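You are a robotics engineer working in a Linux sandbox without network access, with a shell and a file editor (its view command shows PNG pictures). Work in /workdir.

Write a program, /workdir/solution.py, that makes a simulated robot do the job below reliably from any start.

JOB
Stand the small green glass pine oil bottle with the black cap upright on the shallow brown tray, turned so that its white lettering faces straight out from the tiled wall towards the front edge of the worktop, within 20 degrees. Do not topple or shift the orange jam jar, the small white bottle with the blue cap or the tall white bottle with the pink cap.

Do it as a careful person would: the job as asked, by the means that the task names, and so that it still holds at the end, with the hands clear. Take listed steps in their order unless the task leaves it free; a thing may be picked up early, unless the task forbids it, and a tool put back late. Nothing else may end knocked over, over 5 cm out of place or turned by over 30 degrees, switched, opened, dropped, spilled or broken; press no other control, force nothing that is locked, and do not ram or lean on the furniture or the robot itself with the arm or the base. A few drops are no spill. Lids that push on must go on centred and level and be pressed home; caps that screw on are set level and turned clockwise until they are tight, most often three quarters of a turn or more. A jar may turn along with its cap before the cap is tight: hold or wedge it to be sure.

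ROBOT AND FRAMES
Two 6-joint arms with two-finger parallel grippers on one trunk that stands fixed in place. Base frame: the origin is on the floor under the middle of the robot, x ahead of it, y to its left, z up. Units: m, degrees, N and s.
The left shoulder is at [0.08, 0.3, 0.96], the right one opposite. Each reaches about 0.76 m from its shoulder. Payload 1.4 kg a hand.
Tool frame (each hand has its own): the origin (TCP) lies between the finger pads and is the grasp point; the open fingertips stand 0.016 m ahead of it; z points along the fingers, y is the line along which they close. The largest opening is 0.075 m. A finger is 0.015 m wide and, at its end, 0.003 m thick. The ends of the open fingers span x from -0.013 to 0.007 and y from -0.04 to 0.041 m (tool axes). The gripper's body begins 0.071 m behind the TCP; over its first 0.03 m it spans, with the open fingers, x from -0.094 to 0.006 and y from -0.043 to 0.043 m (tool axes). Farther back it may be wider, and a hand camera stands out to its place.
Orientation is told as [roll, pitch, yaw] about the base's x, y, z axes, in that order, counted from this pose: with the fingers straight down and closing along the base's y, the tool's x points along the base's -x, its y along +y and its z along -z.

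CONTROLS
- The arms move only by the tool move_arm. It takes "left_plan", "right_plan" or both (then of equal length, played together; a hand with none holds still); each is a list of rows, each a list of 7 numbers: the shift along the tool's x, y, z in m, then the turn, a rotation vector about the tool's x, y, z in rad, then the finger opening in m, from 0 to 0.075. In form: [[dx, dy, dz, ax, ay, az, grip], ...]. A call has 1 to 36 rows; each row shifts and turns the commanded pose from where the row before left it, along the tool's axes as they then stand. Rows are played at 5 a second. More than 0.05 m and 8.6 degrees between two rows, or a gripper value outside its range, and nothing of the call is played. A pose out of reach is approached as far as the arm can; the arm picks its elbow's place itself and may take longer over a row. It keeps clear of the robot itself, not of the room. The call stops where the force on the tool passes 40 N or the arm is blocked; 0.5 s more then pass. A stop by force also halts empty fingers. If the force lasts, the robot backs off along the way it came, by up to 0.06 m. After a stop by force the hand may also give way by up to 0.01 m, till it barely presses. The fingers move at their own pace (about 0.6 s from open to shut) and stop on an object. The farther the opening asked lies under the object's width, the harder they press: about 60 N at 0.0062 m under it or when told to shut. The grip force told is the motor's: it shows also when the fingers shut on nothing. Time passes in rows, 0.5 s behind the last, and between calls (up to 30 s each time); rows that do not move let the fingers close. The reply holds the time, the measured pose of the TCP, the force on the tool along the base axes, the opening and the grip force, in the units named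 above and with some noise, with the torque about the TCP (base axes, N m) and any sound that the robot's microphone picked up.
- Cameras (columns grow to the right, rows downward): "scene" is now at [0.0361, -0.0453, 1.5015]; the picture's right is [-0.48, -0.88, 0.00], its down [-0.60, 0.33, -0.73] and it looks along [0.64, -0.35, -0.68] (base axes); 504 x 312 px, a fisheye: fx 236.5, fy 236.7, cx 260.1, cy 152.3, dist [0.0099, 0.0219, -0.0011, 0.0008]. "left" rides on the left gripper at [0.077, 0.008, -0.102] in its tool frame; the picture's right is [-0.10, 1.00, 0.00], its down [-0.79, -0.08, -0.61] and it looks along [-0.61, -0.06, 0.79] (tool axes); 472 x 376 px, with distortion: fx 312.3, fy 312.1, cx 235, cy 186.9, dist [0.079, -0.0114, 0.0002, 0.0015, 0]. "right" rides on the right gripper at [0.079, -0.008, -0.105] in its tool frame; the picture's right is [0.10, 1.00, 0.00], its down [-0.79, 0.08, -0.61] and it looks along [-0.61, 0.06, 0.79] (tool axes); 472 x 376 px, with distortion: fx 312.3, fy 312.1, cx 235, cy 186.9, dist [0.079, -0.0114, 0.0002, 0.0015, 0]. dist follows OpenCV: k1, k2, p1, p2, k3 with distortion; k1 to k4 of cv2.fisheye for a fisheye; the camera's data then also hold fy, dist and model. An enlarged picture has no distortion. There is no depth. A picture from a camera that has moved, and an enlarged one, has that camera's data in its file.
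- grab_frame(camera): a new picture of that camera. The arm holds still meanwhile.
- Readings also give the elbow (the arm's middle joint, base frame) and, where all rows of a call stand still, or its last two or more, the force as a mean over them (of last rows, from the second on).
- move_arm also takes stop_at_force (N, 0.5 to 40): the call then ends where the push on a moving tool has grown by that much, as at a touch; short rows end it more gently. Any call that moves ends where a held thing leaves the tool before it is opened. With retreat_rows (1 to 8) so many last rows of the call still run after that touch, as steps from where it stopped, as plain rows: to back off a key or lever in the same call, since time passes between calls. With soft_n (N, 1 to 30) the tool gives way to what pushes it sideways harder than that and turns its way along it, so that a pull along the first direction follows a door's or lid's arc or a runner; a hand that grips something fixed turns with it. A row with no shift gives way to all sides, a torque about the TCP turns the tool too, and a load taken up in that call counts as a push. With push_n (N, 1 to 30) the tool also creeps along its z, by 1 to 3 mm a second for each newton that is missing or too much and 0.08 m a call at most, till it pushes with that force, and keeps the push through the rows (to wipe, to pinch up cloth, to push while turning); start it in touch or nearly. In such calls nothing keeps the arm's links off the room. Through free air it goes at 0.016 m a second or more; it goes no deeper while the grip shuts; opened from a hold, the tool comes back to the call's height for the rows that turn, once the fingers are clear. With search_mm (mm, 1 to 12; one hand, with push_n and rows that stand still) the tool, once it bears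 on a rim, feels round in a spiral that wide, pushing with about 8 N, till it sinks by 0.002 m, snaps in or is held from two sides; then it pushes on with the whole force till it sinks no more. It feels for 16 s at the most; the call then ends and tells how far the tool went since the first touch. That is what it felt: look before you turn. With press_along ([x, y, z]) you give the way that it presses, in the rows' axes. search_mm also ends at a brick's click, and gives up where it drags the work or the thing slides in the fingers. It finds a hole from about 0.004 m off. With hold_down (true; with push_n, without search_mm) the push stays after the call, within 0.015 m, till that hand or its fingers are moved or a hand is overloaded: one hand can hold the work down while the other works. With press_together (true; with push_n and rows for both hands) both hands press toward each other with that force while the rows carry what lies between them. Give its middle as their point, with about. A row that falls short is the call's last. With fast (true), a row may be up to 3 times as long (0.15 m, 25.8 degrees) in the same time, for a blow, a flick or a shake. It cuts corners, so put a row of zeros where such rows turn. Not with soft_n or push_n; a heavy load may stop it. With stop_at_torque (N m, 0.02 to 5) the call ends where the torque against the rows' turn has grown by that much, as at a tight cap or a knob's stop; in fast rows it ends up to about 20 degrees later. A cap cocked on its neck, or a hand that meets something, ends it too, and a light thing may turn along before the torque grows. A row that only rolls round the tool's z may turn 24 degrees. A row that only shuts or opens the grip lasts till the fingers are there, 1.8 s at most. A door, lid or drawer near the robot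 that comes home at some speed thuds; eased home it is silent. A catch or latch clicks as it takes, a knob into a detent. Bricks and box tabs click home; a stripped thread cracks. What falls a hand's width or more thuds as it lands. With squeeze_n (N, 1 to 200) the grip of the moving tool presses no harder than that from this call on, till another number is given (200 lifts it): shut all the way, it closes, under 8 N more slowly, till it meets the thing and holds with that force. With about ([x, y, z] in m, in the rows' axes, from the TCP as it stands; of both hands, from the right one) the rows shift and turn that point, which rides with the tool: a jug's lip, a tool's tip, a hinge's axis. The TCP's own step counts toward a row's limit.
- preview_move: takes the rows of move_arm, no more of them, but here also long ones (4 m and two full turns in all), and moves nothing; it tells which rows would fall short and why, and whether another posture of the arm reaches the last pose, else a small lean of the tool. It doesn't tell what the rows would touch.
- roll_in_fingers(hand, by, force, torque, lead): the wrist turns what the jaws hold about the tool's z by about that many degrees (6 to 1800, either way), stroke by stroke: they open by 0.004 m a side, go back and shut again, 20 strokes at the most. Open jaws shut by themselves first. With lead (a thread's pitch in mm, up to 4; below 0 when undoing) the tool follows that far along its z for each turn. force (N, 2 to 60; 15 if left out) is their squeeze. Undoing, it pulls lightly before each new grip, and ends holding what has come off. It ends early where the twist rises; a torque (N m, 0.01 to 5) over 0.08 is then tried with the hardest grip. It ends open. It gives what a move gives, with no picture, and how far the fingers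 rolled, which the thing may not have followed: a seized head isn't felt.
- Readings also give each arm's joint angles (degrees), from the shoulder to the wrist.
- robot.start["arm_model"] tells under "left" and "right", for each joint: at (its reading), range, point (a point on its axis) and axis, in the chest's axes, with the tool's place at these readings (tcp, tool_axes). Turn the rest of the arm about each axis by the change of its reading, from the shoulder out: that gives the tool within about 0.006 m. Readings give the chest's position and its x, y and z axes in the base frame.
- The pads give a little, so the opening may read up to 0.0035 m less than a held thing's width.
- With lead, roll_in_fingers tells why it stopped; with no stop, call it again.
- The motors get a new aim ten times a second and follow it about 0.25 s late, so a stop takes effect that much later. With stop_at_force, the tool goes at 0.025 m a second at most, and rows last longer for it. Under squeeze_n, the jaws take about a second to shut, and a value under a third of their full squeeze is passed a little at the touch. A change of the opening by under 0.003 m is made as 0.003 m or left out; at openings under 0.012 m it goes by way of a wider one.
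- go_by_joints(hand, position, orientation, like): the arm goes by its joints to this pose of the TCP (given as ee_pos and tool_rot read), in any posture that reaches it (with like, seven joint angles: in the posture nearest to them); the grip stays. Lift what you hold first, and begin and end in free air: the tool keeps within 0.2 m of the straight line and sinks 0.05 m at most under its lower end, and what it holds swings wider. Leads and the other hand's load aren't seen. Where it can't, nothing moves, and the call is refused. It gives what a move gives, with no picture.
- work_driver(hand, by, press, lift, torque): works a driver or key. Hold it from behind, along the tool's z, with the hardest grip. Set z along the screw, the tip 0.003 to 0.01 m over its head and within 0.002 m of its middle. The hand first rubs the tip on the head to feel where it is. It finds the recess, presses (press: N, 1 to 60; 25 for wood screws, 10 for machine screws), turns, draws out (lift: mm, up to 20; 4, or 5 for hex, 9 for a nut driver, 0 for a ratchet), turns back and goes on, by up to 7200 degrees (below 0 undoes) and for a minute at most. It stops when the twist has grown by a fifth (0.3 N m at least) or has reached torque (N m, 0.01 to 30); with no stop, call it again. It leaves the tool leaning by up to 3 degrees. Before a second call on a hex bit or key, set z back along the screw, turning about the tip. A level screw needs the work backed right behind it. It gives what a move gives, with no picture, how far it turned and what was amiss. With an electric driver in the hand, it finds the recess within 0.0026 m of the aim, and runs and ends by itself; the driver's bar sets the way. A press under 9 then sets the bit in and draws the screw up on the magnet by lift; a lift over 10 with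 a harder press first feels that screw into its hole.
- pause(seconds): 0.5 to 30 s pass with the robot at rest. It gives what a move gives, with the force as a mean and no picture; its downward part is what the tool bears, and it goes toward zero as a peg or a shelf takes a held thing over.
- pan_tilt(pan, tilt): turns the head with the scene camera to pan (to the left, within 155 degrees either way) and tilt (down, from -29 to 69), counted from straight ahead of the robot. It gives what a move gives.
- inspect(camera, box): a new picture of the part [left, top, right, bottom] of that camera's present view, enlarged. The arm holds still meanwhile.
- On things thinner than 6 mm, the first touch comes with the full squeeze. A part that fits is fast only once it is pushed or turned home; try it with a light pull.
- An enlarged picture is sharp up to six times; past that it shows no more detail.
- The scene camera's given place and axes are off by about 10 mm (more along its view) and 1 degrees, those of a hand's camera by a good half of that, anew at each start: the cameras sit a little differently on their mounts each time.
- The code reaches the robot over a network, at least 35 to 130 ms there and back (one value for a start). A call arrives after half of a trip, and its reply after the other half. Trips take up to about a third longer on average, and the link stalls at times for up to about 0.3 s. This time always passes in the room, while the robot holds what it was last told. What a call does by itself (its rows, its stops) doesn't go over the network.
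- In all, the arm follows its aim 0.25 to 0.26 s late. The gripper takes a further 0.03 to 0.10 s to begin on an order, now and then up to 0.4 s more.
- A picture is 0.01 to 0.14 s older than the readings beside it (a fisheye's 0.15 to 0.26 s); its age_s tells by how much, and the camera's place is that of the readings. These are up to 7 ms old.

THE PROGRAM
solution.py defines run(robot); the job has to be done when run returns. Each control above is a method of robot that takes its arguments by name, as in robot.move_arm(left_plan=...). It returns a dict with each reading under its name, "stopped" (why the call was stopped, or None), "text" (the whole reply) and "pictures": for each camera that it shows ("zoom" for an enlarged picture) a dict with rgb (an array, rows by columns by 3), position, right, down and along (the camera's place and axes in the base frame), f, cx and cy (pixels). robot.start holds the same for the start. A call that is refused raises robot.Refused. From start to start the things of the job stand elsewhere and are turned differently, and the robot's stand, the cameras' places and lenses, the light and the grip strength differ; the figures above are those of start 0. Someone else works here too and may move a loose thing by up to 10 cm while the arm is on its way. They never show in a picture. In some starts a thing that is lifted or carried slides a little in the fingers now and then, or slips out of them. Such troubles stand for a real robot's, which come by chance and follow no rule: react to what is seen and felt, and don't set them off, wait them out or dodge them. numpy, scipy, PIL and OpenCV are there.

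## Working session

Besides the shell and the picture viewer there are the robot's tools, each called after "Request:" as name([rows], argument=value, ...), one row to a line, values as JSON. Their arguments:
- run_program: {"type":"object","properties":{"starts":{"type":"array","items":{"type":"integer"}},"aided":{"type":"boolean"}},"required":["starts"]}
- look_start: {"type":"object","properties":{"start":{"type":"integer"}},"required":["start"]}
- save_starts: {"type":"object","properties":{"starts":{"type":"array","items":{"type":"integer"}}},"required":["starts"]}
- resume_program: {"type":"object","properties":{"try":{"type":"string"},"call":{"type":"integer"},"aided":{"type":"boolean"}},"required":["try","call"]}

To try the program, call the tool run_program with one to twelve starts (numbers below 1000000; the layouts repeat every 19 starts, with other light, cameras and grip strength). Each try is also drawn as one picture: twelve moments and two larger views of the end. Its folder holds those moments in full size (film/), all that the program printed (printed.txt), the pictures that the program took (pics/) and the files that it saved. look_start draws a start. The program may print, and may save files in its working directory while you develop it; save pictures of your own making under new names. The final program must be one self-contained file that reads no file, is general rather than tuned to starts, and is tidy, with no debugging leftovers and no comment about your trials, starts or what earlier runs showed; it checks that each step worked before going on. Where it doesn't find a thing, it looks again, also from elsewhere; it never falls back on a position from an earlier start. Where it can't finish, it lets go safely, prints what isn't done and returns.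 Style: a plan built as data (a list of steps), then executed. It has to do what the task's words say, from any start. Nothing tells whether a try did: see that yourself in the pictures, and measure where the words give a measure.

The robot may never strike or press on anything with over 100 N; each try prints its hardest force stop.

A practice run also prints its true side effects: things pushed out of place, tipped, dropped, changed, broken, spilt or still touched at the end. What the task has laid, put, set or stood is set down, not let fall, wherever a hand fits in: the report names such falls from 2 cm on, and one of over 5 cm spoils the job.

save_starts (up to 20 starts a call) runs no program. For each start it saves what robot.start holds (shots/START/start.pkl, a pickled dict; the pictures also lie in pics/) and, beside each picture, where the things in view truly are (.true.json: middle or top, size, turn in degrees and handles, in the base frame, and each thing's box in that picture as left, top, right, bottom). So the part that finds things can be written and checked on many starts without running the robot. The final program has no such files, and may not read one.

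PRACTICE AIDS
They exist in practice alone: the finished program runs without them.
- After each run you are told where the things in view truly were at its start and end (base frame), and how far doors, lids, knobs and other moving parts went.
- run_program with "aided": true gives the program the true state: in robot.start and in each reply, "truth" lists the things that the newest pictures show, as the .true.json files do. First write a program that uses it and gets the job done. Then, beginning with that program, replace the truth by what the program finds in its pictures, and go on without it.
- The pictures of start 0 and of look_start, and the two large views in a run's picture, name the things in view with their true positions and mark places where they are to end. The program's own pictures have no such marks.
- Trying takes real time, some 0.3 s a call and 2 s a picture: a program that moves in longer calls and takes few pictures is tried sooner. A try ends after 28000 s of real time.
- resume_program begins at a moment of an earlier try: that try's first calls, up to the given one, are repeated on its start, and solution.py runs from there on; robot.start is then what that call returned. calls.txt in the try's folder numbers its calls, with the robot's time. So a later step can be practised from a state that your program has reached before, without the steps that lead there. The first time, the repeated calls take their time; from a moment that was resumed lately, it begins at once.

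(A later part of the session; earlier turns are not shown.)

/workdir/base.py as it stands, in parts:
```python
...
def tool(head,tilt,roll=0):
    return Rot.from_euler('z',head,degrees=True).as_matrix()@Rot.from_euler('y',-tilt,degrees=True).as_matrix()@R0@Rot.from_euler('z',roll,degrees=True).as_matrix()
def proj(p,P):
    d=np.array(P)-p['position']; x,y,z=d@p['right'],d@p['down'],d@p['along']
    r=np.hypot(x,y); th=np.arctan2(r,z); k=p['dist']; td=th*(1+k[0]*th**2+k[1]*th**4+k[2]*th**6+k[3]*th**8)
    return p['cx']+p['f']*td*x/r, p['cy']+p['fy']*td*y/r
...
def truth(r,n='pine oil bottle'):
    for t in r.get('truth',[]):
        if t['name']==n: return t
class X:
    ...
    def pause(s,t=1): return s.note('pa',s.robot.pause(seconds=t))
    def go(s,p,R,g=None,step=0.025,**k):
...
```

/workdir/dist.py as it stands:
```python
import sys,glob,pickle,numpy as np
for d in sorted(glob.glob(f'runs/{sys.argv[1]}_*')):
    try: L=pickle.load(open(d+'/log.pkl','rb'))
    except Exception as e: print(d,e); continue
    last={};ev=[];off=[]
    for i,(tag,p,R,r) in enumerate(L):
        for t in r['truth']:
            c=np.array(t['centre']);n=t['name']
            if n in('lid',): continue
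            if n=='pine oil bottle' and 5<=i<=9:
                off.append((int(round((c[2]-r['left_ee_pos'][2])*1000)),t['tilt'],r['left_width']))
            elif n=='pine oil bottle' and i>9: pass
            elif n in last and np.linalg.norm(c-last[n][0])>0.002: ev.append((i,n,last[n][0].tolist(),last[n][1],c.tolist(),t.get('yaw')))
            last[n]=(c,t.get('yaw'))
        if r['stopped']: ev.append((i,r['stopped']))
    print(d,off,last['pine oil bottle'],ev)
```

Request:
run_program(starts=[2,3,4,5,6,7,8,9,10,11,12,13], aided=true)

```text
start 2: the program ran to its end; ended at 36 s after 15 calls; force stops 0; side effects: none; picture: runs/006_start2/film.png
truly, at the start (base frame, m): pine oil bottle middle [0.68, 0.15, 0.959], turned -40.0 degrees; finds tray middle [0.52, -0.04, 0.921], turned -90.0 degrees; ink remover bottle middle [0.54, -0.1, 0.968], turned -90.0 degrees; preserve jar middle [0.684, -0.023, 0.966], turned -1.0 degrees; silk wash bottle middle [0.583, -0.219, 1.005], turned -102.0 degrees; scouring sponge middle [0.628, 0.249, 0.987]; sponge middle [0.625, 0.24, 0.928]; dish cloth middle [0.641, 0.249, 0.953], its own corners [[0.64, 0.297, 0.946], [0.634, 0.291, 0.947], [0.569, 0.276, 0.941], [0.585, 0.281, 0.95]], 38% lying open; room light switch middle [0.245, -0.79, 1.174], turned to 10.0 degrees (shut -10.0, open 10.0); lid middle [0.68, 0.15, 0.997], turned -40.0 degrees; second filling valve middle [0.408, -0.672, 1.368], turned to -0.0 degrees (shut 0.0, open 90.0)
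truly, at the end (base frame, m): pine oil bottle middle [0.527, -0.012, 0.963], turned -89.0 degrees; finds tray middle [0.52, -0.04, 0.921], turned -90.0 degrees; ink remover bottle middle [0.54, -0.1, 0.968], turned -90.0 degrees; preserve jar middle [0.684, -0.023, 0.966], turned -1.0 degrees; silk wash bottle middle [0.583, -0.219, 1.005], turned -102.0 degrees; lid middle [0.527, -0.012, 1.001], turned -89.0 degrees; scouring sponge middle [0.628, 0.249, 0.987]; sponge middle [0.625, 0.24, 0.928]; dish cloth middle [0.641, 0.249, 0.953], its own corners [[0.64, 0.297, 0.946], [0.634, 0.291, 0.947], [0.569, 0.276, 0.941], [0.585, 0.281, 0.95]], 38% lying open; bin bag roll middle [0.795, 0.085, 0.943], turned -93.0 degrees; tap spout middle [0.731, 0.436, 1.105], turned to -37.0 degrees (shut -37.0, open 20.0)
truly, parts that move: room light switch turns from -10 (shut) to 10 (open) degrees: 10 at the start, 10 to 10 on the way, 10 at the end; second filling valve turns from 0 (shut) to 90 (open) degrees: -0 at the start, -0 to -0 on the way, -0 at the end; tap spout turns from -37 (shut) to 20 (open) degrees: -37 at the start, -37 to -37 on the way, -37 at the end; cold tap turns from 0 (shut) to 90 (open) degrees: 0 at the start, 0 to 0 on the way, 0 at the end; hot tap turns from 0 (shut) to 90 (open) degrees: -0 at the start, -0 to -0 on the way, -0 at the end

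start 3: the program ran to its end; ended at 36 s after 15 calls; force stops 0; side effects: none; picture: runs/006_start3/film.png
truly, at the start (base frame, m): pine oil bottle middle [0.68, 0.15, 0.959], turned -40.0 degrees; finds tray middle [0.52, -0.04, 0.921], turned -90.0 degrees; ink remover bottle middle [0.54, -0.1, 0.968], turned -90.0 degrees; preserve jar middle [0.682, -0.048, 0.966], turned 117.0 degrees; silk wash bottle middle [0.571, -0.24, 1.005], turned 38.0 degrees; scouring sponge middle [0.628, 0.249, 0.987]; sponge middle [0.625, 0.24, 0.928]; dish cloth middle [0.641, 0.249, 0.953], its own corners [[0.64, 0.297, 0.946], [0.634, 0.291, 0.947], [0.569, 0.276, 0.941], [0.585, 0.281, 0.95]], 38% lying open; room light switch middle [0.245, -0.79, 1.174], turned to 10.0 degrees (shut -10.0, open 10.0); lid middle [0.68, 0.15, 0.997], turned -40.0 degrees; second filling valve middle [0.408, -0.672, 1.368], turned to -0.0 degrees (shut 0.0, open 90.0)
truly, at the end (base frame, m): pine oil bottle middle [0.61, -0.01, 0.959], turned -87.0 degrees; finds tray middle [0.519, -0.04, 0.921], turned -90.0 degrees; ink remover bottle middle [0.54, -0.1, 0.968], turned -90.0 degrees; preserve jar middle [0.682, -0.048, 0.966], turned 117.0 degrees; silk wash bottle middle [0.571, -0.24, 1.005], turned 38.0 degrees; scouring sponge middle [0.628, 0.249, 0.987]; lid middle [0.61, -0.01, 0.997], turned -87.0 degrees; sponge middle [0.625, 0.24, 0.928]; dish cloth middle [0.641, 0.249, 0.953], its own corners [[0.64, 0.297, 0.946], [0.634, 0.291, 0.947], [0.569, 0.276, 0.941], [0.585, 0.281, 0.95]], 38% lying open; bin bag roll middle [0.795, 0.085, 0.943], turned -93.0 degrees; tap spout middle [0.731, 0.436, 1.105], turned to -37.0 degrees (shut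 -37.0, open 20.0)
truly, parts that move: room light switch turns from -10 (shut) to 10 (open) degrees: 10 at the start, 10 to 10 on the way, 10 at the end; second filling valve turns from 0 (shut) to 90 (open) degrees: -0 at the start, -0 to -0 on the way, -0 at the end; tap spout turns from -37 (shut) to 20 (open) degrees: -37 at the start, -37 to -37 on the way, -37 at the end; cold tap turns from 0 (shut) to 90 (open) degrees: 0 at the start, 0 to 0 on the way, 0 at the end; hot tap turns from 0 (shut) to 90 (open) degrees: -0 at the start, -0 to -0 on the way, -0 at the end

start 4: the program ran to its end; ended at 37 s after 15 calls; force stops 0; side effects: none; picture: runs/006_start4/film.png
truly, at the start (base frame, m): pine oil bottle middle [0.68, 0.15, 0.959], turned -40.0 degrees; finds tray middle [0.52, -0.04, 0.921], turned -90.0 degrees; ink remover bottle middle [0.54, -0.1, 0.968], turned -90.0 degrees; preserve jar middle [0.636, -0.069, 0.966], turned 139.0 degrees; silk wash bottle middle [0.561, -0.288, 1.005], turned 146.0 degrees; scouring sponge middle [0.628, 0.249, 0.987]; sponge middle [0.625, 0.24, 0.928]; dish cloth middle [0.641, 0.249, 0.953], its own corners [[0.64, 0.297, 0.946], [0.634, 0.291, 0.947], [0.569, 0.276, 0.941], [0.585, 0.281, 0.95]], 38% lying open; room light switch middle [0.245, -0.79, 1.174], turned to 10.0 degrees (shut -10.0, open 10.0); lid middle [0.68, 0.15, 0.997], turned -40.0 degrees; second filling valve middle [0.408, -0.672, 1.368], turned to -0.0 degrees (shut 0.0, open 90.0)
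truly, at the end (base frame, m): pine oil bottle middle [0.524, -0.004, 0.963], turned -89.0 degrees; finds tray middle [0.52, -0.04, 0.921], turned -90.0 degrees; ink remover bottle middle [0.54, -0.1, 0.968], turned -90.0 degrees; preserve jar middle [0.636, -0.069, 0.966], turned 139.0 degrees; silk wash bottle middle [0.561, -0.288, 1.005], turned 146.0 degrees; lid middle [0.524, -0.004, 1.001], turned -89.0 degrees; sponge middle [0.625, 0.24, 0.928]; dish cloth middle [0.641, 0.249, 0.953], its own corners [[0.64, 0.297, 0.946], [0.634, 0.291, 0.947], [0.569, 0.276, 0.941], [0.585, 0.281, 0.95]], 38% lying open; bin bag roll middle [0.795, 0.085, 0.943], turned -93.0 degrees; tap spout middle [0.731, 0.436, 1.105], turned to -37.0 degrees (shut -37.0, open 20.0)
truly, parts that move: room light switch turns from -10 (shut) to 10 (open) degrees: 10 at the start, 10 to 10 on the way, 10 at the end; second filling valve turns from 0 (shut) to 90 (open) degrees: -0 at the start, -0 to -0 on the way, -0 at the end; tap spout turns from -37 (shut) to 20 (open) degrees: -37 at the start, -37 to -37 on the way, -37 at the end; cold tap turns from 0 (shut) to 90 (open) degrees: 0 at the start, 0 to 0 on the way, 0 at the end; hot tap turns from 0 (shut) to 90 (open) degrees: -0 at the start, -0 to -0 on the way, -0 at the end

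start 5: the program ran to its end; ended at 36 s after 15 calls; force stops 0; side effects: none; picture: runs/006_start5/film.png
truly, at the start (base frame, m): pine oil bottle middle [0.68, 0.15, 0.959], turned -40.0 degrees; finds tray middle [0.52, -0.04, 0.921], turned -90.0 degrees; ink remover bottle middle [0.54, -0.1, 0.968], turned -90.0 degrees; preserve jar middle [0.683, -0.144, 0.966], turned 75.0 degrees; silk wash bottle middle [0.566, -0.321, 1.005], turned -158.0 degrees; scouring sponge middle [0.628, 0.249, 0.987]; sponge middle [0.625, 0.24, 0.928]; dish cloth middle [0.641, 0.249, 0.953], its own corners [[0.64, 0.297, 0.946], [0.634, 0.291, 0.947], [0.569, 0.276, 0.941], [0.585, 0.281, 0.95]], 38% lying open
truly, at the end (base frame, m): pine oil bottle middle [0.528, 0.002, 0.963], turned -90.0 degrees; finds tray middle [0.52, -0.04, 0.921], turned -90.0 degrees; ink remover bottle middle [0.54, -0.1, 0.968], turned -90.0 degrees; preserve jar middle [0.683, -0.144, 0.966], turned 75.0 degrees; silk wash bottle middle [0.566, -0.321, 1.005], turned -158.0 degrees; lid middle [0.528, 0.002, 1.001], turned -90.0 degrees; sponge middle [0.625, 0.24, 0.928]; dish cloth middle [0.641, 0.249, 0.953], its own corners [[0.64, 0.297, 0.946], [0.634, 0.291, 0.947], [0.569, 0.276, 0.941], [0.585, 0.281, 0.95]], 38% lying open; bin bag roll middle [0.795, 0.085, 0.943], turned -93.0 degrees; tap spout middle [0.731, 0.436, 1.105], turned to -37.0 degrees (shut -37.0, open 20.0)
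truly, parts that move: tap spout turns from -37 (shut) to 20 (open) degrees: -37 at the start, -37 to -37 on the way, -37 at the end; cold tap turns from 0 (shut) to 90 (open) degrees: 0 at the start, 0 to 0 on the way, 0 at the end; hot tap turns from 0 (shut) to 90 (open) degrees: -0 at the start, -0 to -0 on the way, -0 at the end

start 6: the program ran to its end; ended at 36 s after 15 calls; force stops 0; side effects: none; picture: runs/006_start6/film.png
truly, at the start (base frame, m): pine oil bottle middle [0.68, 0.15, 0.959], turned -40.0 degrees; finds tray middle [0.52, -0.04, 0.921], turned -90.0 degrees; ink remover bottle middle [0.54, -0.1, 0.968], turned -90.0 degrees; preserve jar middle [0.708, -0.127, 0.966], turned -159.0 degrees; silk wash bottle middle [0.581, -0.239, 1.005], turned 126.0 degrees; scouring sponge middle [0.628, 0.249, 0.987]; sponge middle [0.625, 0.24, 0.928]; dish cloth middle [0.641, 0.249, 0.953], its own corners [[0.64, 0.297, 0.946], [0.634, 0.291, 0.947], [0.569, 0.276, 0.941], [0.585, 0.281, 0.95]], 38% lying open; lid middle [0.68, 0.15, 0.997], turned -40.0 degrees
truly, at the end (base frame, m): pine oil bottle middle [0.526, -0.012, 0.963], turned -89.0 degrees; finds tray middle [0.52, -0.04, 0.921], turned -90.0 degrees; ink remover bottle middle [0.54, -0.1, 0.968], turned -90.0 degrees; preserve jar middle [0.708, -0.127, 0.966], turned -159.0 degrees; silk wash bottle middle [0.581, -0.239, 1.005], turned 126.0 degrees; lid middle [0.526, -0.012, 1.001], turned -89.0 degrees; scouring sponge middle [0.628, 0.249, 0.987]; sponge middle [0.625, 0.24, 0.928]; dish cloth middle [0.641, 0.249, 0.953], its own corners [[0.64, 0.297, 0.946], [0.634, 0.291, 0.947], [0.569, 0.276, 0.941], [0.585, 0.281, 0.95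]], 38% lying open; bin bag roll middle [0.795, 0.085, 0.943], turned -93.0 degrees; tap spout middle [0.731, 0.436, 1.105], turned to -37.0 degrees (shut -37.0, open 20.0)
truly, parts that move: tap spout turns from -37 (shut) to 20 (open) degrees: -37 at the start, -37 to -37 on the way, -37 at the end; cold tap turns from 0 (shut) to 90 (open) degrees: 0 at the start, 0 to 0 on the way, 0 at the end; hot tap turns from 0 (shut) to 90 (open) degrees: -0 at the start, -0 to -0 on the way, -0 at the end

start 7: the program ran to its end; ended at 38 s after 15 calls; force stops 0; side effects: none; picture: runs/006_start7/film.png
truly, at the start (base frame, m): pine oil bottle middle [0.68, 0.15, 0.959], turned -40.0 degrees; finds tray middle [0.52, -0.04, 0.921], turned -90.0 degrees; ink remover bottle middle [0.54, -0.1, 0.968], turned -90.0 degrees; preserve jar middle [0.659, -0.131, 0.966], turned -97.0 degrees; silk wash bottle middle [0.582, -0.288, 1.005], turned -60.0 degrees; scouring sponge middle [0.628, 0.249, 0.987]; sponge middle [0.625, 0.24, 0.928]; room light switch middle [0.245, -0.79, 1.174], turned to 10.0 degrees (shut -10.0, open 10.0); dish cloth middle [0.641, 0.249, 0.953], its own corners [[0.64, 0.297, 0.946], [0.634, 0.291, 0.947], [0.569, 0.276, 0.941], [0.585, 0.281, 0.95]], 38% lying open; lid middle [0.68, 0.15, 0.997], turned -40.0 degrees; second filling valve middle [0.408, -0.672, 1.368], turned to -0.0 degrees (shut 0.0, open 90.0)
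truly, at the end (base frame, m): pine oil bottle middle [0.53, -0.002, 0.963], turned -89.0 degrees; finds tray middle [0.52, -0.04, 0.921], turned -90.0 degrees; ink remover bottle middle [0.54, -0.1, 0.968], turned -90.0 degrees; preserve jar middle [0.659, -0.131, 0.966], turned -97.0 degrees; silk wash bottle middle [0.582, -0.288, 1.005], turned -60.0 degrees; lid middle [0.53, -0.002, 1.001], turned -89.0 degrees; sponge middle [0.625, 0.24, 0.928]; dish cloth middle [0.641, 0.249, 0.953], its own corners [[0.64, 0.297, 0.946], [0.634, 0.291, 0.947], [0.569, 0.276, 0.941], [0.585, 0.281, 0.95]], 38% lying open; bin bag roll middle [0.795, 0.085, 0.943], turned -93.0 degrees; tap spout middle [0.731, 0.436, 1.105], turned to -37.0 degrees (shut -37.0, open 20.0)
truly, parts that move: room light switch turns from -10 (shut) to 10 (open) degrees: 10 at the start, 10 to 10 on the way, 10 at the end; second filling valve turns from 0 (shut) to 90 (open) degrees: -0 at the start, -0 to -0 on the way, -0 at the end; tap spout turns from -37 (shut) to 20 (open) degrees: -37 at the start, -37 to -37 on the way, -37 at the end; cold tap turns from 0 (shut) to 90 (open) degrees: 0 at the start, 0 to 0 on the way, 0 at the end; hot tap turns from 0 (shut) to 90 (open) degrees: -0 at the start, -0 to -0 on the way, -0 at the end

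start 8: the program ran to its end; ended at 36 s after 15 calls; force stops 0; side effects: none; picture: runs/006_start8/film.png
truly, at the start (base frame, m): pine oil bottle middle [0.68, 0.15, 0.959], turned -40.0 degrees; finds tray middle [0.52, -0.04, 0.921], turned -90.0 degrees; ink remover bottle middle [0.54, -0.1, 0.968], turned -90.0 degrees; preserve jar middle [0.669, 0.041, 0.966], turned -1.0 degrees; silk wash bottle middle [0.558, -0.221, 1.005], turned 172.0 degrees; scouring sponge middle [0.628, 0.249, 0.987]; sponge middle [0.625, 0.24, 0.928]; dish cloth middle [0.641, 0.249, 0.953], its own corners [[0.64, 0.297, 0.946], [0.634, 0.291, 0.947], [0.569, 0.276, 0.941], [0.585, 0.281, 0.95]], 38% lying open; lid middle [0.68, 0.15, 0.997], turned -40.0 degrees
truly, at the end (base frame, m): pine oil bottle middle [0.522, -0.007, 0.963], turned -91.0 degrees; finds tray middle [0.52, -0.04, 0.921], turned -90.0 degrees; ink remover bottle middle [0.54, -0.1, 0.968], turned -90.0 degrees; preserve jar middle [0.669, 0.041, 0.966], turned -1.0 degrees; silk wash bottle middle [0.558, -0.221, 1.005], turned 172.0 degrees; lid middle [0.522, -0.007, 1.001], turned -91.0 degrees; sponge middle [0.625, 0.24, 0.928]; dish cloth middle [0.641, 0.249, 0.953], its own corners [[0.64, 0.297, 0.946], [0.634, 0.291, 0.947], [0.569, 0.276, 0.941], [0.585, 0.281, 0.95]], 38% lying open; bin bag roll middle [0.795, 0.085, 0.943], turned -93.0 degrees; tap spout middle [0.731, 0.436, 1.105], turned to -37.0 degrees (shut -37.0, open 20.0)
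truly, parts that move: tap spout turns from -37 (shut) to 20 (open) degrees: -37 at the start, -37 to -37 on the way, -37 at the end; cold tap turns from 0 (shut) to 90 (open) degrees: 0 at the start, 0 to 0 on the way, 0 at the end; hot tap turns from 0 (shut) to 90 (open) degrees: -0 at the start, -0 to -0 on the way, -0 at the end

start 9: the program ran to its end; ended at 35 s after 15 calls; force stops 0; side effects: finds tray was pushed out of place; picture: runs/006_start9/film.png
truly, at the start (base frame, m): pine oil bottle middle [0.68, 0.15, 0.959], turned -40.0 degrees; finds tray middle [0.52, -0.04, 0.921], turned -90.0 degrees; ink remover bottle middle [0.54, -0.1, 0.968], turned -90.0 degrees; preserve jar middle [0.697, 0.045, 0.966], turned 91.0 degrees; silk wash bottle middle [0.551, -0.312, 1.005], turned -139.0 degrees; scouring sponge middle [0.628, 0.249, 0.987]; sponge middle [0.625, 0.24, 0.928]; dish cloth middle [0.641, 0.249, 0.953], its own corners [[0.64, 0.297, 0.946], [0.634, 0.291, 0.947], [0.569, 0.276, 0.941], [0.585, 0.281, 0.95]], 38% lying open; lid middle [0.68, 0.15, 0.997], turned -40.0 degrees
truly, at the end (base frame, m): pine oil bottle middle [0.556, -0.011, 0.959], turned -83.0 degrees; finds tray middle [0.487, -0.095, 0.921], turned -75.0 degrees; ink remover bottle middle [0.522, -0.147, 0.968], turned -75.0 degrees; preserve jar middle [0.697, 0.045, 0.966], turned 91.0 degrees; silk wash bottle middle [0.551, -0.312, 1.005], turned -139.0 degrees; lid middle [0.556, -0.011, 0.997], turned -83.0 degrees; sponge middle [0.625, 0.24, 0.928]; dish cloth middle [0.641, 0.249, 0.953], its own corners [[0.64, 0.297, 0.946], [0.634, 0.291, 0.947], [0.569, 0.276, 0.941], [0.585, 0.281, 0.95]], 38% lying open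; bin bag roll middle [0.795, 0.085, 0.943], turned -93.0 degrees; tap spout middle [0.731, 0.436, 1.105], turned to -37.0 degrees (shut -37.0, open 20.0)
truly, parts that move: tap spout turns from -37 (shut) to 20 (open) degrees: -37 at the start, -37 to -37 on the way, -37 at the end; cold tap turns from 0 (shut) to 90 (open) degrees: 0 at the start, 0 to 0 on the way, 0 at the end; hot tap turns from 0 (shut) to 90 (open) degrees: -0 at the start, -0 to -0 on the way, -0 at the end

start 10: the program ran to its end; ended at 36 s after 15 calls; force stops 0; side effects: none; picture: runs/006_start10/film.png
truly, at the start (base frame, m): pine oil bottle middle [0.68, 0.15, 0.959], turned -40.0 degrees; finds tray middle [0.52, -0.04, 0.921], turned -90.0 degrees; ink remover bottle middle [0.54, -0.1, 0.968], turned -90.0 degrees; preserve jar middle [0.645, -0.114, 0.966], turned 155.0 degrees; silk wash bottle middle [0.588, -0.297, 1.005], turned -152.0 degrees; scouring sponge middle [0.628, 0.249, 0.987]; sponge middle [0.625, 0.24, 0.928]; dish cloth middle [0.641, 0.249, 0.953], its own corners [[0.64, 0.297, 0.946], [0.634, 0.291, 0.947], [0.569, 0.276, 0.941], [0.585, 0.281, 0.95]], 38% lying open; room light switch middle [0.245, -0.79, 1.174], turned to 10.0 degrees (shut -10.0, open 10.0); lid middle [0.68, 0.15, 0.997], turned -40.0 degrees; second filling valve middle [0.408, -0.672, 1.368], turned to -0.0 degrees (shut 0.0, open 90.0)
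truly, at the end (base frame, m): pine oil bottle middle [0.525, -0.006, 0.963], turned -89.0 degrees; finds tray middle [0.52, -0.04, 0.921], turned -90.0 degrees; ink remover bottle middle [0.54, -0.1, 0.968], turned -90.0 degrees; preserve jar middle [0.645, -0.114, 0.966], turned 155.0 degrees; silk wash bottle middle [0.588, -0.297, 1.005], turned -152.0 degrees; lid middle [0.525, -0.006, 1.001], turned -89.0 degrees; scouring sponge middle [0.628, 0.249, 0.987]; sponge middle [0.625, 0.24, 0.928]; dish cloth middle [0.641, 0.249, 0.953], its own corners [[0.64, 0.297, 0.946], [0.634, 0.291, 0.947], [0.569, 0.276, 0.941], [0.585, 0.281, 0.95]], 38% lying open; bin bag roll middle [0.795, 0.085, 0.943], turned -93.0 degrees; tap spout middle [0.731, 0.436, 1.105], turned to -37.0 degrees (shut -37.0, open 20.0)
truly, parts that move: room light switch turns from -10 (shut) to 10 (open) degrees: 10 at the start, 10 to 10 on the way, 10 at the end; second filling valve turns from 0 (shut) to 90 (open) degrees: -0 at the start, -0 to -0 on the way, -0 at the end; tap spout turns from -37 (shut) to 20 (open) degrees: -37 at the start, -37 to -37 on the way, -37 at the end; cold tap turns from 0 (shut) to 90 (open) degrees: 0 at the start, 0 to 0 on the way, 0 at the end; hot tap turns from 0 (shut) to 90 (open) degrees: -0 at the start, -0 to -0 on the way, -0 at the end

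start 11: the program ran to its end; ended at 37 s after 15 calls; force stops 0; side effects: pine oil tipped; picture: runs/006_start11/film.png
truly, at the start (base frame, m): pine oil bottle middle [0.68, 0.15, 0.959], turned -40.0 degrees; finds tray middle [0.52, -0.04, 0.921], turned -90.0 degrees; ink remover bottle middle [0.54, -0.1, 0.968], turned -90.0 degrees; preserve jar middle [0.701, -0.093, 0.966], turned -60.0 degrees; silk wash bottle middle [0.584, -0.261, 1.005], turned 165.0 degrees; scouring sponge middle [0.628, 0.249, 0.987]; sponge middle [0.625, 0.24, 0.928]; dish cloth middle [0.641, 0.249, 0.953], its own corners [[0.64, 0.297, 0.946], [0.634, 0.291, 0.947], [0.569, 0.276, 0.941], [0.585, 0.281, 0.95]], 38% lying open; room light switch middle [0.245, -0.79, 1.174], turned to 10.0 degrees (shut -10.0, open 10.0); lid middle [0.68, 0.15, 0.997], turned -40.0 degrees; second filling valve middle [0.408, -0.672, 1.368], turned to -0.0 degrees (shut 0.0, open 90.0); tap spout middle [0.731, 0.436, 1.105], turned to -37.0 degrees (shut -37.0, open 20.0)
truly, at the end (base frame, m): pine oil bottle middle [0.699, 0.122, 0.932], turned -102.0 degrees; finds tray middle [0.52, -0.04, 0.921], turned -90.0 degrees; ink remover bottle middle [0.54, -0.1, 0.968], turned -90.0 degrees; preserve jar middle [0.701, -0.093, 0.966], turned -60.0 degrees; silk wash bottle middle [0.584, -0.261, 1.005], turned 165.0 degrees; scouring sponge middle [0.628, 0.249, 0.987]; sponge middle [0.625, 0.24, 0.928]; dish cloth middle [0.641, 0.249, 0.953], its own corners [[0.64, 0.297, 0.946], [0.634, 0.291, 0.947], [0.569, 0.276, 0.941], [0.585, 0.281, 0.95]], 38% lying open; bin bag roll middle [0.796, 0.085, 0.943], turned -94.0 degrees
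truly, parts that move: room light switch turns from -10 (shut) to 10 (open) degrees: 10 at the start, 10 to 10 on the way, 10 at the end; second filling valve turns from 0 (shut) to 90 (open) degrees: -0 at the start, -0 to -0 on the way, -0 at the end; tap spout turns from -37 (shut) to 20 (open) degrees: -37 at the start, -37 to -37 on the way, -37 at the end; cold tap turns from 0 (shut) to 90 (open) degrees: 0 at the start, 0 to 0 on the way, 0 at the end; hot tap turns from 0 (shut) to 90 (open) degrees: -0 at the start, -0 to -0 on the way, -0 at the end

start 12: the program ran to its end; ended at 37 s after 15 calls; force stops 0; side effects: finds tray was pushed out of place; picture: runs/006_start12/film.png
truly, at the start (base frame, m): pine oil bottle middle [0.68, 0.15, 0.959], turned -40.0 degrees; finds tray middle [0.52, -0.04, 0.921], turned -90.0 degrees; ink remover bottle middle [0.54, -0.1, 0.968], turned -90.0 degrees; preserve jar middle [0.689, 0.027, 0.966], turned 3.0 degrees; silk wash bottle middle [0.587, -0.263, 1.005], turned -121.0 degrees; scouring sponge middle [0.628, 0.249, 0.987]; sponge middle [0.625, 0.24, 0.928]; dish cloth middle [0.641, 0.249, 0.953], its own corners [[0.64, 0.297, 0.946], [0.634, 0.291, 0.947], [0.569, 0.276, 0.941], [0.585, 0.281, 0.95]], 38% lying open; room light switch middle [0.245, -0.79, 1.174], turned to 10.0 degrees (shut -10.0, open 10.0); lid middle [0.68, 0.15, 0.997], turned -40.0 degrees; second filling valve middle [0.408, -0.672, 1.368], turned to -0.0 degrees (shut 0.0, open 90.0)
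truly, at the end (base frame, m): pine oil bottle middle [0.536, -0.01, 0.959], turned -87.0 degrees; finds tray middle [0.506, -0.113, 0.921], turned -91.0 degrees; ink remover bottle middle [0.525, -0.173, 0.968], turned -91.0 degrees; preserve jar middle [0.689, 0.027, 0.966], turned 3.0 degrees; silk wash bottle middle [0.587, -0.263, 1.005], turned -121.0 degrees; lid middle [0.536, -0.01, 0.997], turned -87.0 degrees; scouring sponge middle [0.628, 0.249, 0.987]; sponge middle [0.625, 0.24, 0.928]; dish cloth middle [0.641, 0.249, 0.953], its own corners [[0.64, 0.297, 0.946], [0.634, 0.291, 0.947], [0.569, 0.276, 0.941], [0.585, 0.281, 0.95]], 38% lying open; bin bag roll middle [0.795, 0.085, 0.943], turned -93.0 degrees; tap spout middle [0.731, 0.436, 1.105], turned to -37.0 degrees (shut -37.0, open 20.0)
truly, parts that move: room light switch turns from -10 (shut) to 10 (open) degrees: 10 at the start, 10 to 10 on the way, 10 at the end; second filling valve turns from 0 (shut) to 90 (open) degrees: -0 at the start, -0 to -0 on the way, -0 at the end; tap spout turns from -37 (shut) to 20 (open) degrees: -37 at the start, -37 to -37 on the way, -37 at the end; cold tap turns from 0 (shut) to 90 (open) degrees: 0 at the start, 0 to 0 on the way, 0 at the end; hot tap turns from 0 (shut) to 90 (open) degrees: -0 at the start, -0 to -0 on the way, -0 at the end

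start 13: the program ran to its end; ended at 36 s after 15 calls; force stops 0; side effects: none; picture: runs/006_start13/film.png
truly, at the start (base frame, m): pine oil bottle middle [0.68, 0.15, 0.959], turned -40.0 degrees; finds tray middle [0.52, -0.04, 0.921], turned -90.0 degrees; ink remover bottle middle [0.54, -0.1, 0.968], turned -90.0 degrees; preserve jar middle [0.731, -0.124, 0.966], turned -177.0 degrees; silk wash bottle middle [0.587, -0.324, 1.005], turned -38.0 degrees; scouring sponge middle [0.628, 0.249, 0.987]; sponge middle [0.625, 0.24, 0.928]; dish cloth middle [0.641, 0.249, 0.953], its own corners [[0.64, 0.297, 0.946], [0.634, 0.291, 0.947], [0.569, 0.276, 0.941], [0.585, 0.281, 0.95]], 38% lying open; room light switch middle [0.245, -0.79, 1.174], turned to 10.0 degrees (shut -10.0, open 10.0); lid middle [0.68, 0.15, 0.997], turned -40.0 degrees; second filling valve middle [0.408, -0.672, 1.368], turned to -0.0 degrees (shut 0.0, open 90.0)
truly, at the end (base frame, m): pine oil bottle middle [0.539, -0.006, 0.963], turned -90.0 degrees; finds tray middle [0.52, -0.04, 0.921], turned -90.0 degrees; ink remover bottle middle [0.54, -0.1, 0.968], turned -90.0 degrees; preserve jar middle [0.731, -0.124, 0.966], turned -177.0 degrees; silk wash bottle middle [0.587, -0.324, 1.005], turned -38.0 degrees; lid middle [0.539, -0.006, 1.001], turned -90.0 degrees; scouring sponge middle [0.628, 0.249, 0.987]; sponge middle [0.625, 0.24, 0.928]; dish cloth middle [0.641, 0.249, 0.953], its own corners [[0.64, 0.297, 0.946], [0.634, 0.291, 0.947], [0.569, 0.276, 0.941], [0.585, 0.281, 0.95]], 38% lying open; bin bag roll middle [0.795, 0.085, 0.943], turned -93.0 degrees; tap spout middle [0.731, 0.436, 1.105], turned to -37.0 degrees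 (shut -37.0, open 20.0)
truly, parts that move: room light switch turns from -10 (shut) to 10 (open) degrees: 10 at the start, 10 to 10 on the way, 10 at the end; second filling valve turns from 0 (shut) to 90 (open) degrees: -0 at the start, -0 to -0 on the way, -0 at the end; tap spout turns from -37 (shut) to 20 (open) degrees: -37 at the start, -37 to -37 on the way, -37 at the end; cold tap turns from 0 (shut) to 90 (open) degrees: 0 at the start, 0 to 0 on the way, 0 at the end; hot tap turns from 0 (shut) to 90 (open) degrees: -0 at the start, -0 to -0 on the way, -0 at the end
```

```bash
cd /workdir; python3 dist.py 006
```

```text
runs/006_start10 [(-14, 0, 0.0354), (-15, 3, 0.0354), (-15, 3, 0.0354), (-15, 3, 0.0354), (-13, 0, 0.0354)] (array([ 0.525, -0.006,  0.963]), -89.0) []
runs/006_start11 [(-39, 90, 0.0), (-63, 90, 0.0), (-70, 90, 0.0), (-70, 90, 0.0), (-46, 90, 0.0)] (array([0.699, 0.122, 0.932]), -102.0) []
runs/006_start12 [(-14, 0, 0.0352), (-34, 0, 0.0204), (-34, 0, 0.0202), (-34, 0, 0.0202), (-33, 6, 0.0202)] (array([ 0.536, -0.01 ,  0.959]), -87.0) [(6, 'stopped in row 10 (left hand): the held thing left the tool; the commanded pose is now the measured one'), (8, 'finds tray', [0.52, -0.04, 0.921], -90.0, [0.502, -0.102, 0.921], -87.0), (8, 'ink remover bottle', [0.54, -0.1, 0.968], -90.0, [0.525, -0.16, 0.968], -86.0), (9, 'finds tray', [0.502, -0.102, 0.921], -87.0, [0.506, -0.113, 0.921], -91.0), (9, 'ink remover bottle', [0.525, -0.16, 0.968], -86.0, [0.525, -0.173, 0.968], -91.0)]
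runs/006_start13 [(-14, 2, 0.0353), (-15, 4, 0.0353), (-16, 4, 0.0353), (-27, 5, 0.0353), (-25, 6, 0.0353)] (array([ 0.539, -0.006,  0.963]), -90.0) []
runs/006_start2 [(-15, 0, 0.0346), (-18, 4, 0.0346), (-17, 4, 0.0346), (-18, 4, 0.0346), (-16, 2, 0.0346)] (array([ 0.527, -0.012,  0.963]), -89.0) []
runs/006_start3 [(-16, 3, 0.0353), (-17, 5, 0.0353), (-46, 8, 0.0201), (-48, 9, 0.0201), (-44, 13, 0.0201)] (array([ 0.61 , -0.01 ,  0.959]), -87.0) [(7, 'stopped in row 7 (left hand): the held thing left the tool; the commanded pose is now the measured one')]
runs/006_start4 [(-14, 0, 0.0351), (-16, 4, 0.0351), (-14, 3, 0.0351), (-14, 2, 0.0351), (-13, 1, 0.0351)] (array([ 0.524, -0.004,  0.963]), -89.0) []
runs/006_start5 [(-15, 2, 0.0351), (-17, 4, 0.0351), (-17, 4, 0.0351), (-16, 3, 0.0351), (-16, 0, 0.0351)] (array([0.528, 0.002, 0.963]), -90.0) []
runs/006_start6 [(-13, 0, 0.035), (-16, 4, 0.035), (-16, 4, 0.035), (-16, 4, 0.035), (-14, 1, 0.035)] (array([ 0.526, -0.012,  0.963]), -89.0) []
runs/006_start7 [(-15, 0, 0.0351), (-16, 4, 0.0351), (-16, 4, 0.0351), (-18, 4, 0.0351), (-17, 0, 0.0351)] (array([ 0.53 , -0.002,  0.963]), -89.0) []
runs/006_start8 [(-13, 0, 0.0351), (-15, 4, 0.0351), (-14, 3, 0.0351), (-14, 3, 0.0351), (-13, 1, 0.0351)] (array([ 0.522, -0.007,  0.963]), -91.0) []
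runs/006_start9 [(-14, 0, 0.035), (-16, 4, 0.035), (-34, 9, 0.0348), (-35, 8, 0.0348), (-34, 14, 0.0348)] (array([ 0.556, -0.011,  0.959]), -83.0) [(8, 'finds tray', [0.52, -0.04, 0.921], -90.0, [0.487, -0.095, 0.921], -75.0), (8, 'ink remover bottle', [0.54, -0.1, 0.968], -90.0, [0.522, -0.147, 0.968], -75.0)]
```

```bash
cd /workdir; for s in 11 12 3; do echo == $s; sed 's/  */ /g' runs/006_start$s/log.txt | sed -n 2,10p | sed -E 's/\] \[[^]]*\] F \[[^]]*\]/]/' | cut -c1-220; done
```

```text
== 11
go [0.5 0.15 1.08] err [-0.9 1.2 4.8] w 0.0749 0.0 ([0.68, 0.15, 0.959], -40.0, 0, [181.0, -1.0, -126.0]) 7.7
go [0.58 0.141 0.997] err [-3.8 0.4 0.1] w 0.0749 0.0 ([0.68, 0.15, 0.959], -40.0, 0, [103.0, 8.0, -38.0]) 10.4
go [0.63 0.146 0.977] err [-4.7 0.7 0.1] w 0.0749 0.1 ([0.68, 0.15, 0.959], -40.0, 0, [55.0, 4.0, -18.0]) 12.6
go [0.68 0.15 0.967] err [-2. -1. 4.3] w 0.0749 0.1 ([0.68, 0.15, 0.959], -40.0, 0, [2.0, 1.0, -12.0]) 15.8
go [0.68 0.15 0.967] err [-0.5 -0.8 4. ] w 0.0 45.1 ([0.699, 0.122, 0.932], -102.0, 90, [19.0, -27.0, -39.0]) 18.0
go [0.67 0.15 1.007] err [ 0.4 0. -11.6] w 0.0 44.6 ([0.699, 0.122, 0.932], -102.0, 90, [29.0, -28.0, -63.0]) 20.9
go [0.59 0.08 1.007] err [ 0.7 0.4 -5.5] w 0.0 45.1 ([0.699, 0.122, 0.932], -102.0, 90, [108.0, 42.0, -70.0]) 23.7
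go [ 0.52 -0.005 1.007] err [ 3.2 1.9 -5. ] w 0.0 45.0 ([0.699, 0.122, 0.932], -102.0, 90, [176.0, 125.0, -70.0]) 26.5
go [ 0.52 -0.005 0.97 ] err [1.5 1.5 8.2] w 0.0 45.1 ([0.699, 0.122, 0.932], -102.0, 90, [178.0, 126.0, -46.0]) 29.1
== 12
go [0.5 0.15 1.08] err [-0.1 1.8 4.3] w 0.075 0.0 ([0.68, 0.15, 0.959], -40.0, 0, [180.0, -2.0, -125.0]) 7.8
go [0.58 0.141 0.997] err [-4.3 -1.2 0.4] w 0.075 0.0 ([0.68, 0.15, 0.959], -40.0, 0, [104.0, 10.0, -38.0]) 10.8
go [0.63 0.146 0.977] err [-2.9 -1.7 2.1] w 0.075 0.1 ([0.68, 0.15, 0.959], -40.0, 0, [53.0, 6.0, -20.0]) 12.9
go [0.68 0.15 0.967] err [-1.8 -1.7 6.3] w 0.075 0.1 ([0.68, 0.15, 0.959], -40.0, 0, [2.0, 2.0, -14.0]) 16.1
go [0.68 0.15 0.967] err [-1.6 -1.9 6.4] w 0.0352 54.9 ([0.68, 0.148, 0.959], -41.0, 0, [2.0, -0.0, -14.0]) 18.1
go [0.67 0.15 1.007] err [ -0.4 -0.4 -14.4] w 0.0204 54.9 stopped in row 10 (left hand): the held thing left the tool; the commanded pose is now the measured one ([0.666, 0.15, 0.959], -38.0, 0, [-4.0, 0.0, -34.0]) 20.9
go [0.59 0.08 1.007] err [ 3.5 1.4 -14.3] w 0.0202 54.6 ([0.589, 0.085, 0.959], -62.0, 0, [-5.0, 4.0, -34.0]) 23.7
go [ 0.52 -0.005 1.007] err [ 5.1 3.5 -13.8] w 0.0202 54.7 ([0.52, 0.003, 0.959], -86.0, 0, [-5.0, 5.0, -34.0]) 26.5
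go [ 0.52 -0.005 0.97 ] err [14. -5.5 23.1] w 0.0202 55.3 ([0.532, -0.007, 0.96], -87.0, 6, [-2.0, 4.0, -33.0]) 29.1
== 3
go [0.5 0.15 1.08] err [-1.1 1. 2.8] w 0.075 0.1 ([0.68, 0.15, 0.959], -40.0, 0, [181.0, -1.0, -124.0]) 7.6
go [0.58 0.141 0.997] err [-3.5 0. 0.6] w 0.075 0.1 ([0.68, 0.15, 0.959], -40.0, 0, [103.0, 9.0, -39.0]) 10.3
go [0.63 0.146 0.977] err [-2.6 -1.7 3. ] w 0.075 0.1 ([0.68, 0.15, 0.959], -40.0, 0, [52.0, 6.0, -21.0]) 12.5
go [0.68 0.15 0.967] err [-1.7 -1.6 6.3] w 0.075 0.1 ([0.68, 0.15, 0.959], -40.0, 0, [2.0, 2.0, -14.0]) 15.7
go [0.68 0.15 0.967] err [-1. -1.5 7.9] w 0.0353 57.3 ([0.681, 0.145, 0.959], -41.0, 3, [2.0, -4.0, -16.0]) 17.7
go [0.67 0.15 1.007] err [ -3.3 0.5 -23. ] w 0.0353 57.6 ([0.668, 0.15, 0.967], -41.0, 5, [1.0, -1.0, -17.0]) 20.5
go [0.59 0.08 1.007] err [24.2 20.2 -0.9] w 0.0201 57.8 stopped in row 7 (left hand): the held thing left the tool; the commanded pose is now the measured one ([0.633, 0.099, 0.96], -62.0, 8, [19.0, -1.0, -46.0]) 22.7
go [ 0.52 -0.005 1.007] err [42.1 14.2 0.7] w 0.0201 57.9 ([0.583, 0.001, 0.96], -85.0, 9, [21.0, -8.0, -48.0]) 25.5
go [ 0.52 -0.005 0.97 ] err [50.2 7.1 34.4] w 0.0201 57.6 ([0.594, -0.009, 0.96], -86.0, 13, [24.0, -11.0, -44.0]) 28.0
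```

```bash
cd /workdir; cat base.py > solution.py; cat >> solution.py <<'E'
def run(robot):
    x=X(robot); go=x.go; pics=[]
    robot.pan_tilt(pan=10,tilt=42)
    r=robot.grab_frame(camera='scene'); sc=r['pictures']['scene']; pics.append(('scene',r))
    def zoom(tag,P,h):
        u,v=proj(sc,P); pics.append((tag,robot.inspect(camera='scene',box=[int(u-h),int(v-h),int(u+h),int(v+h)])))
    def hand(tag): pics.append((tag,robot.grab_frame(camera='left')))
    zoom('wide',(0.62,0.03,0.92),75); zoom('bottle',truth(r)['centre'],26)
    go((0.40,0.22,1.10),tool(0,35))
    r=go((0.50,0.15,1.05),tool(5,57)); hand('far')
    R=tool(5,57); h=np.array([np.cos(np.radians(5)),np.sin(np.radians(5)),0]); B=np.array(truth(r)['centre'])+[0,0,0.008]
    r=go(B-0.10*h+[0,0,0.03],R); B=np.array(truth(r)['centre'])+[0,0,0.008]; hand('mid')
    r=go(B-0.05*h+[0,0,0.01],R); B=np.array(truth(r)['centre'])+[0,0,0.008]; hand('near')
    go(B,R,step=0.01); hand('at')
    go(B,R,0.0,squeeze_n=8); hand('shut')
    go(B,R,0.0,squeeze_n=200); hand('shut2')
    go(B+[-0.02,0,0.08],R,step=0.01); hand('up')
    r=go((0.59,0.08,1.047),tool(-20,57)); hand('carry')
    T=np.array(truth(r,'finds tray')['centre'])+[0,0.035,0]
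    r=go((T[0],T[1],1.047),tool(-45,57)); hand('over')
    x.pause(3)
    pickle.dump(x.log,open('log.pkl','wb'));pickle.dump(pics,open('pics.pkl','wb'))
E
cat > show.py <<'E'
import sys,pickle,numpy as np,cv2
rows=[]
tags=sys.argv[1].split(',')
for d in sys.argv[2:]:
    P=pickle.load(open(f'runs/{d}/pics.pkl','rb')); t=[]
    for tag,r in P:
        if tag in tags:
            c,p=list(r['pictures'].items())[0]; im=p['rgb']
            if c=='left': im=im[::-1,::-1][:,60:-60]
            t.append(cv2.resize(im,(int(im.shape[1]*300/im.shape[0]),300),interpolation=cv2.INTER_AREA))
    rows.append(np.hstack(t))
w=max(r.shape[1] for r in rows)
cv2.imwrite('my/z.png',np.vstack([np.pad(r,((0,0),(0,w-r.shape[1]),(0,0))) for r in rows])[:,:,::-1])
E
```

```text
(no output)
```

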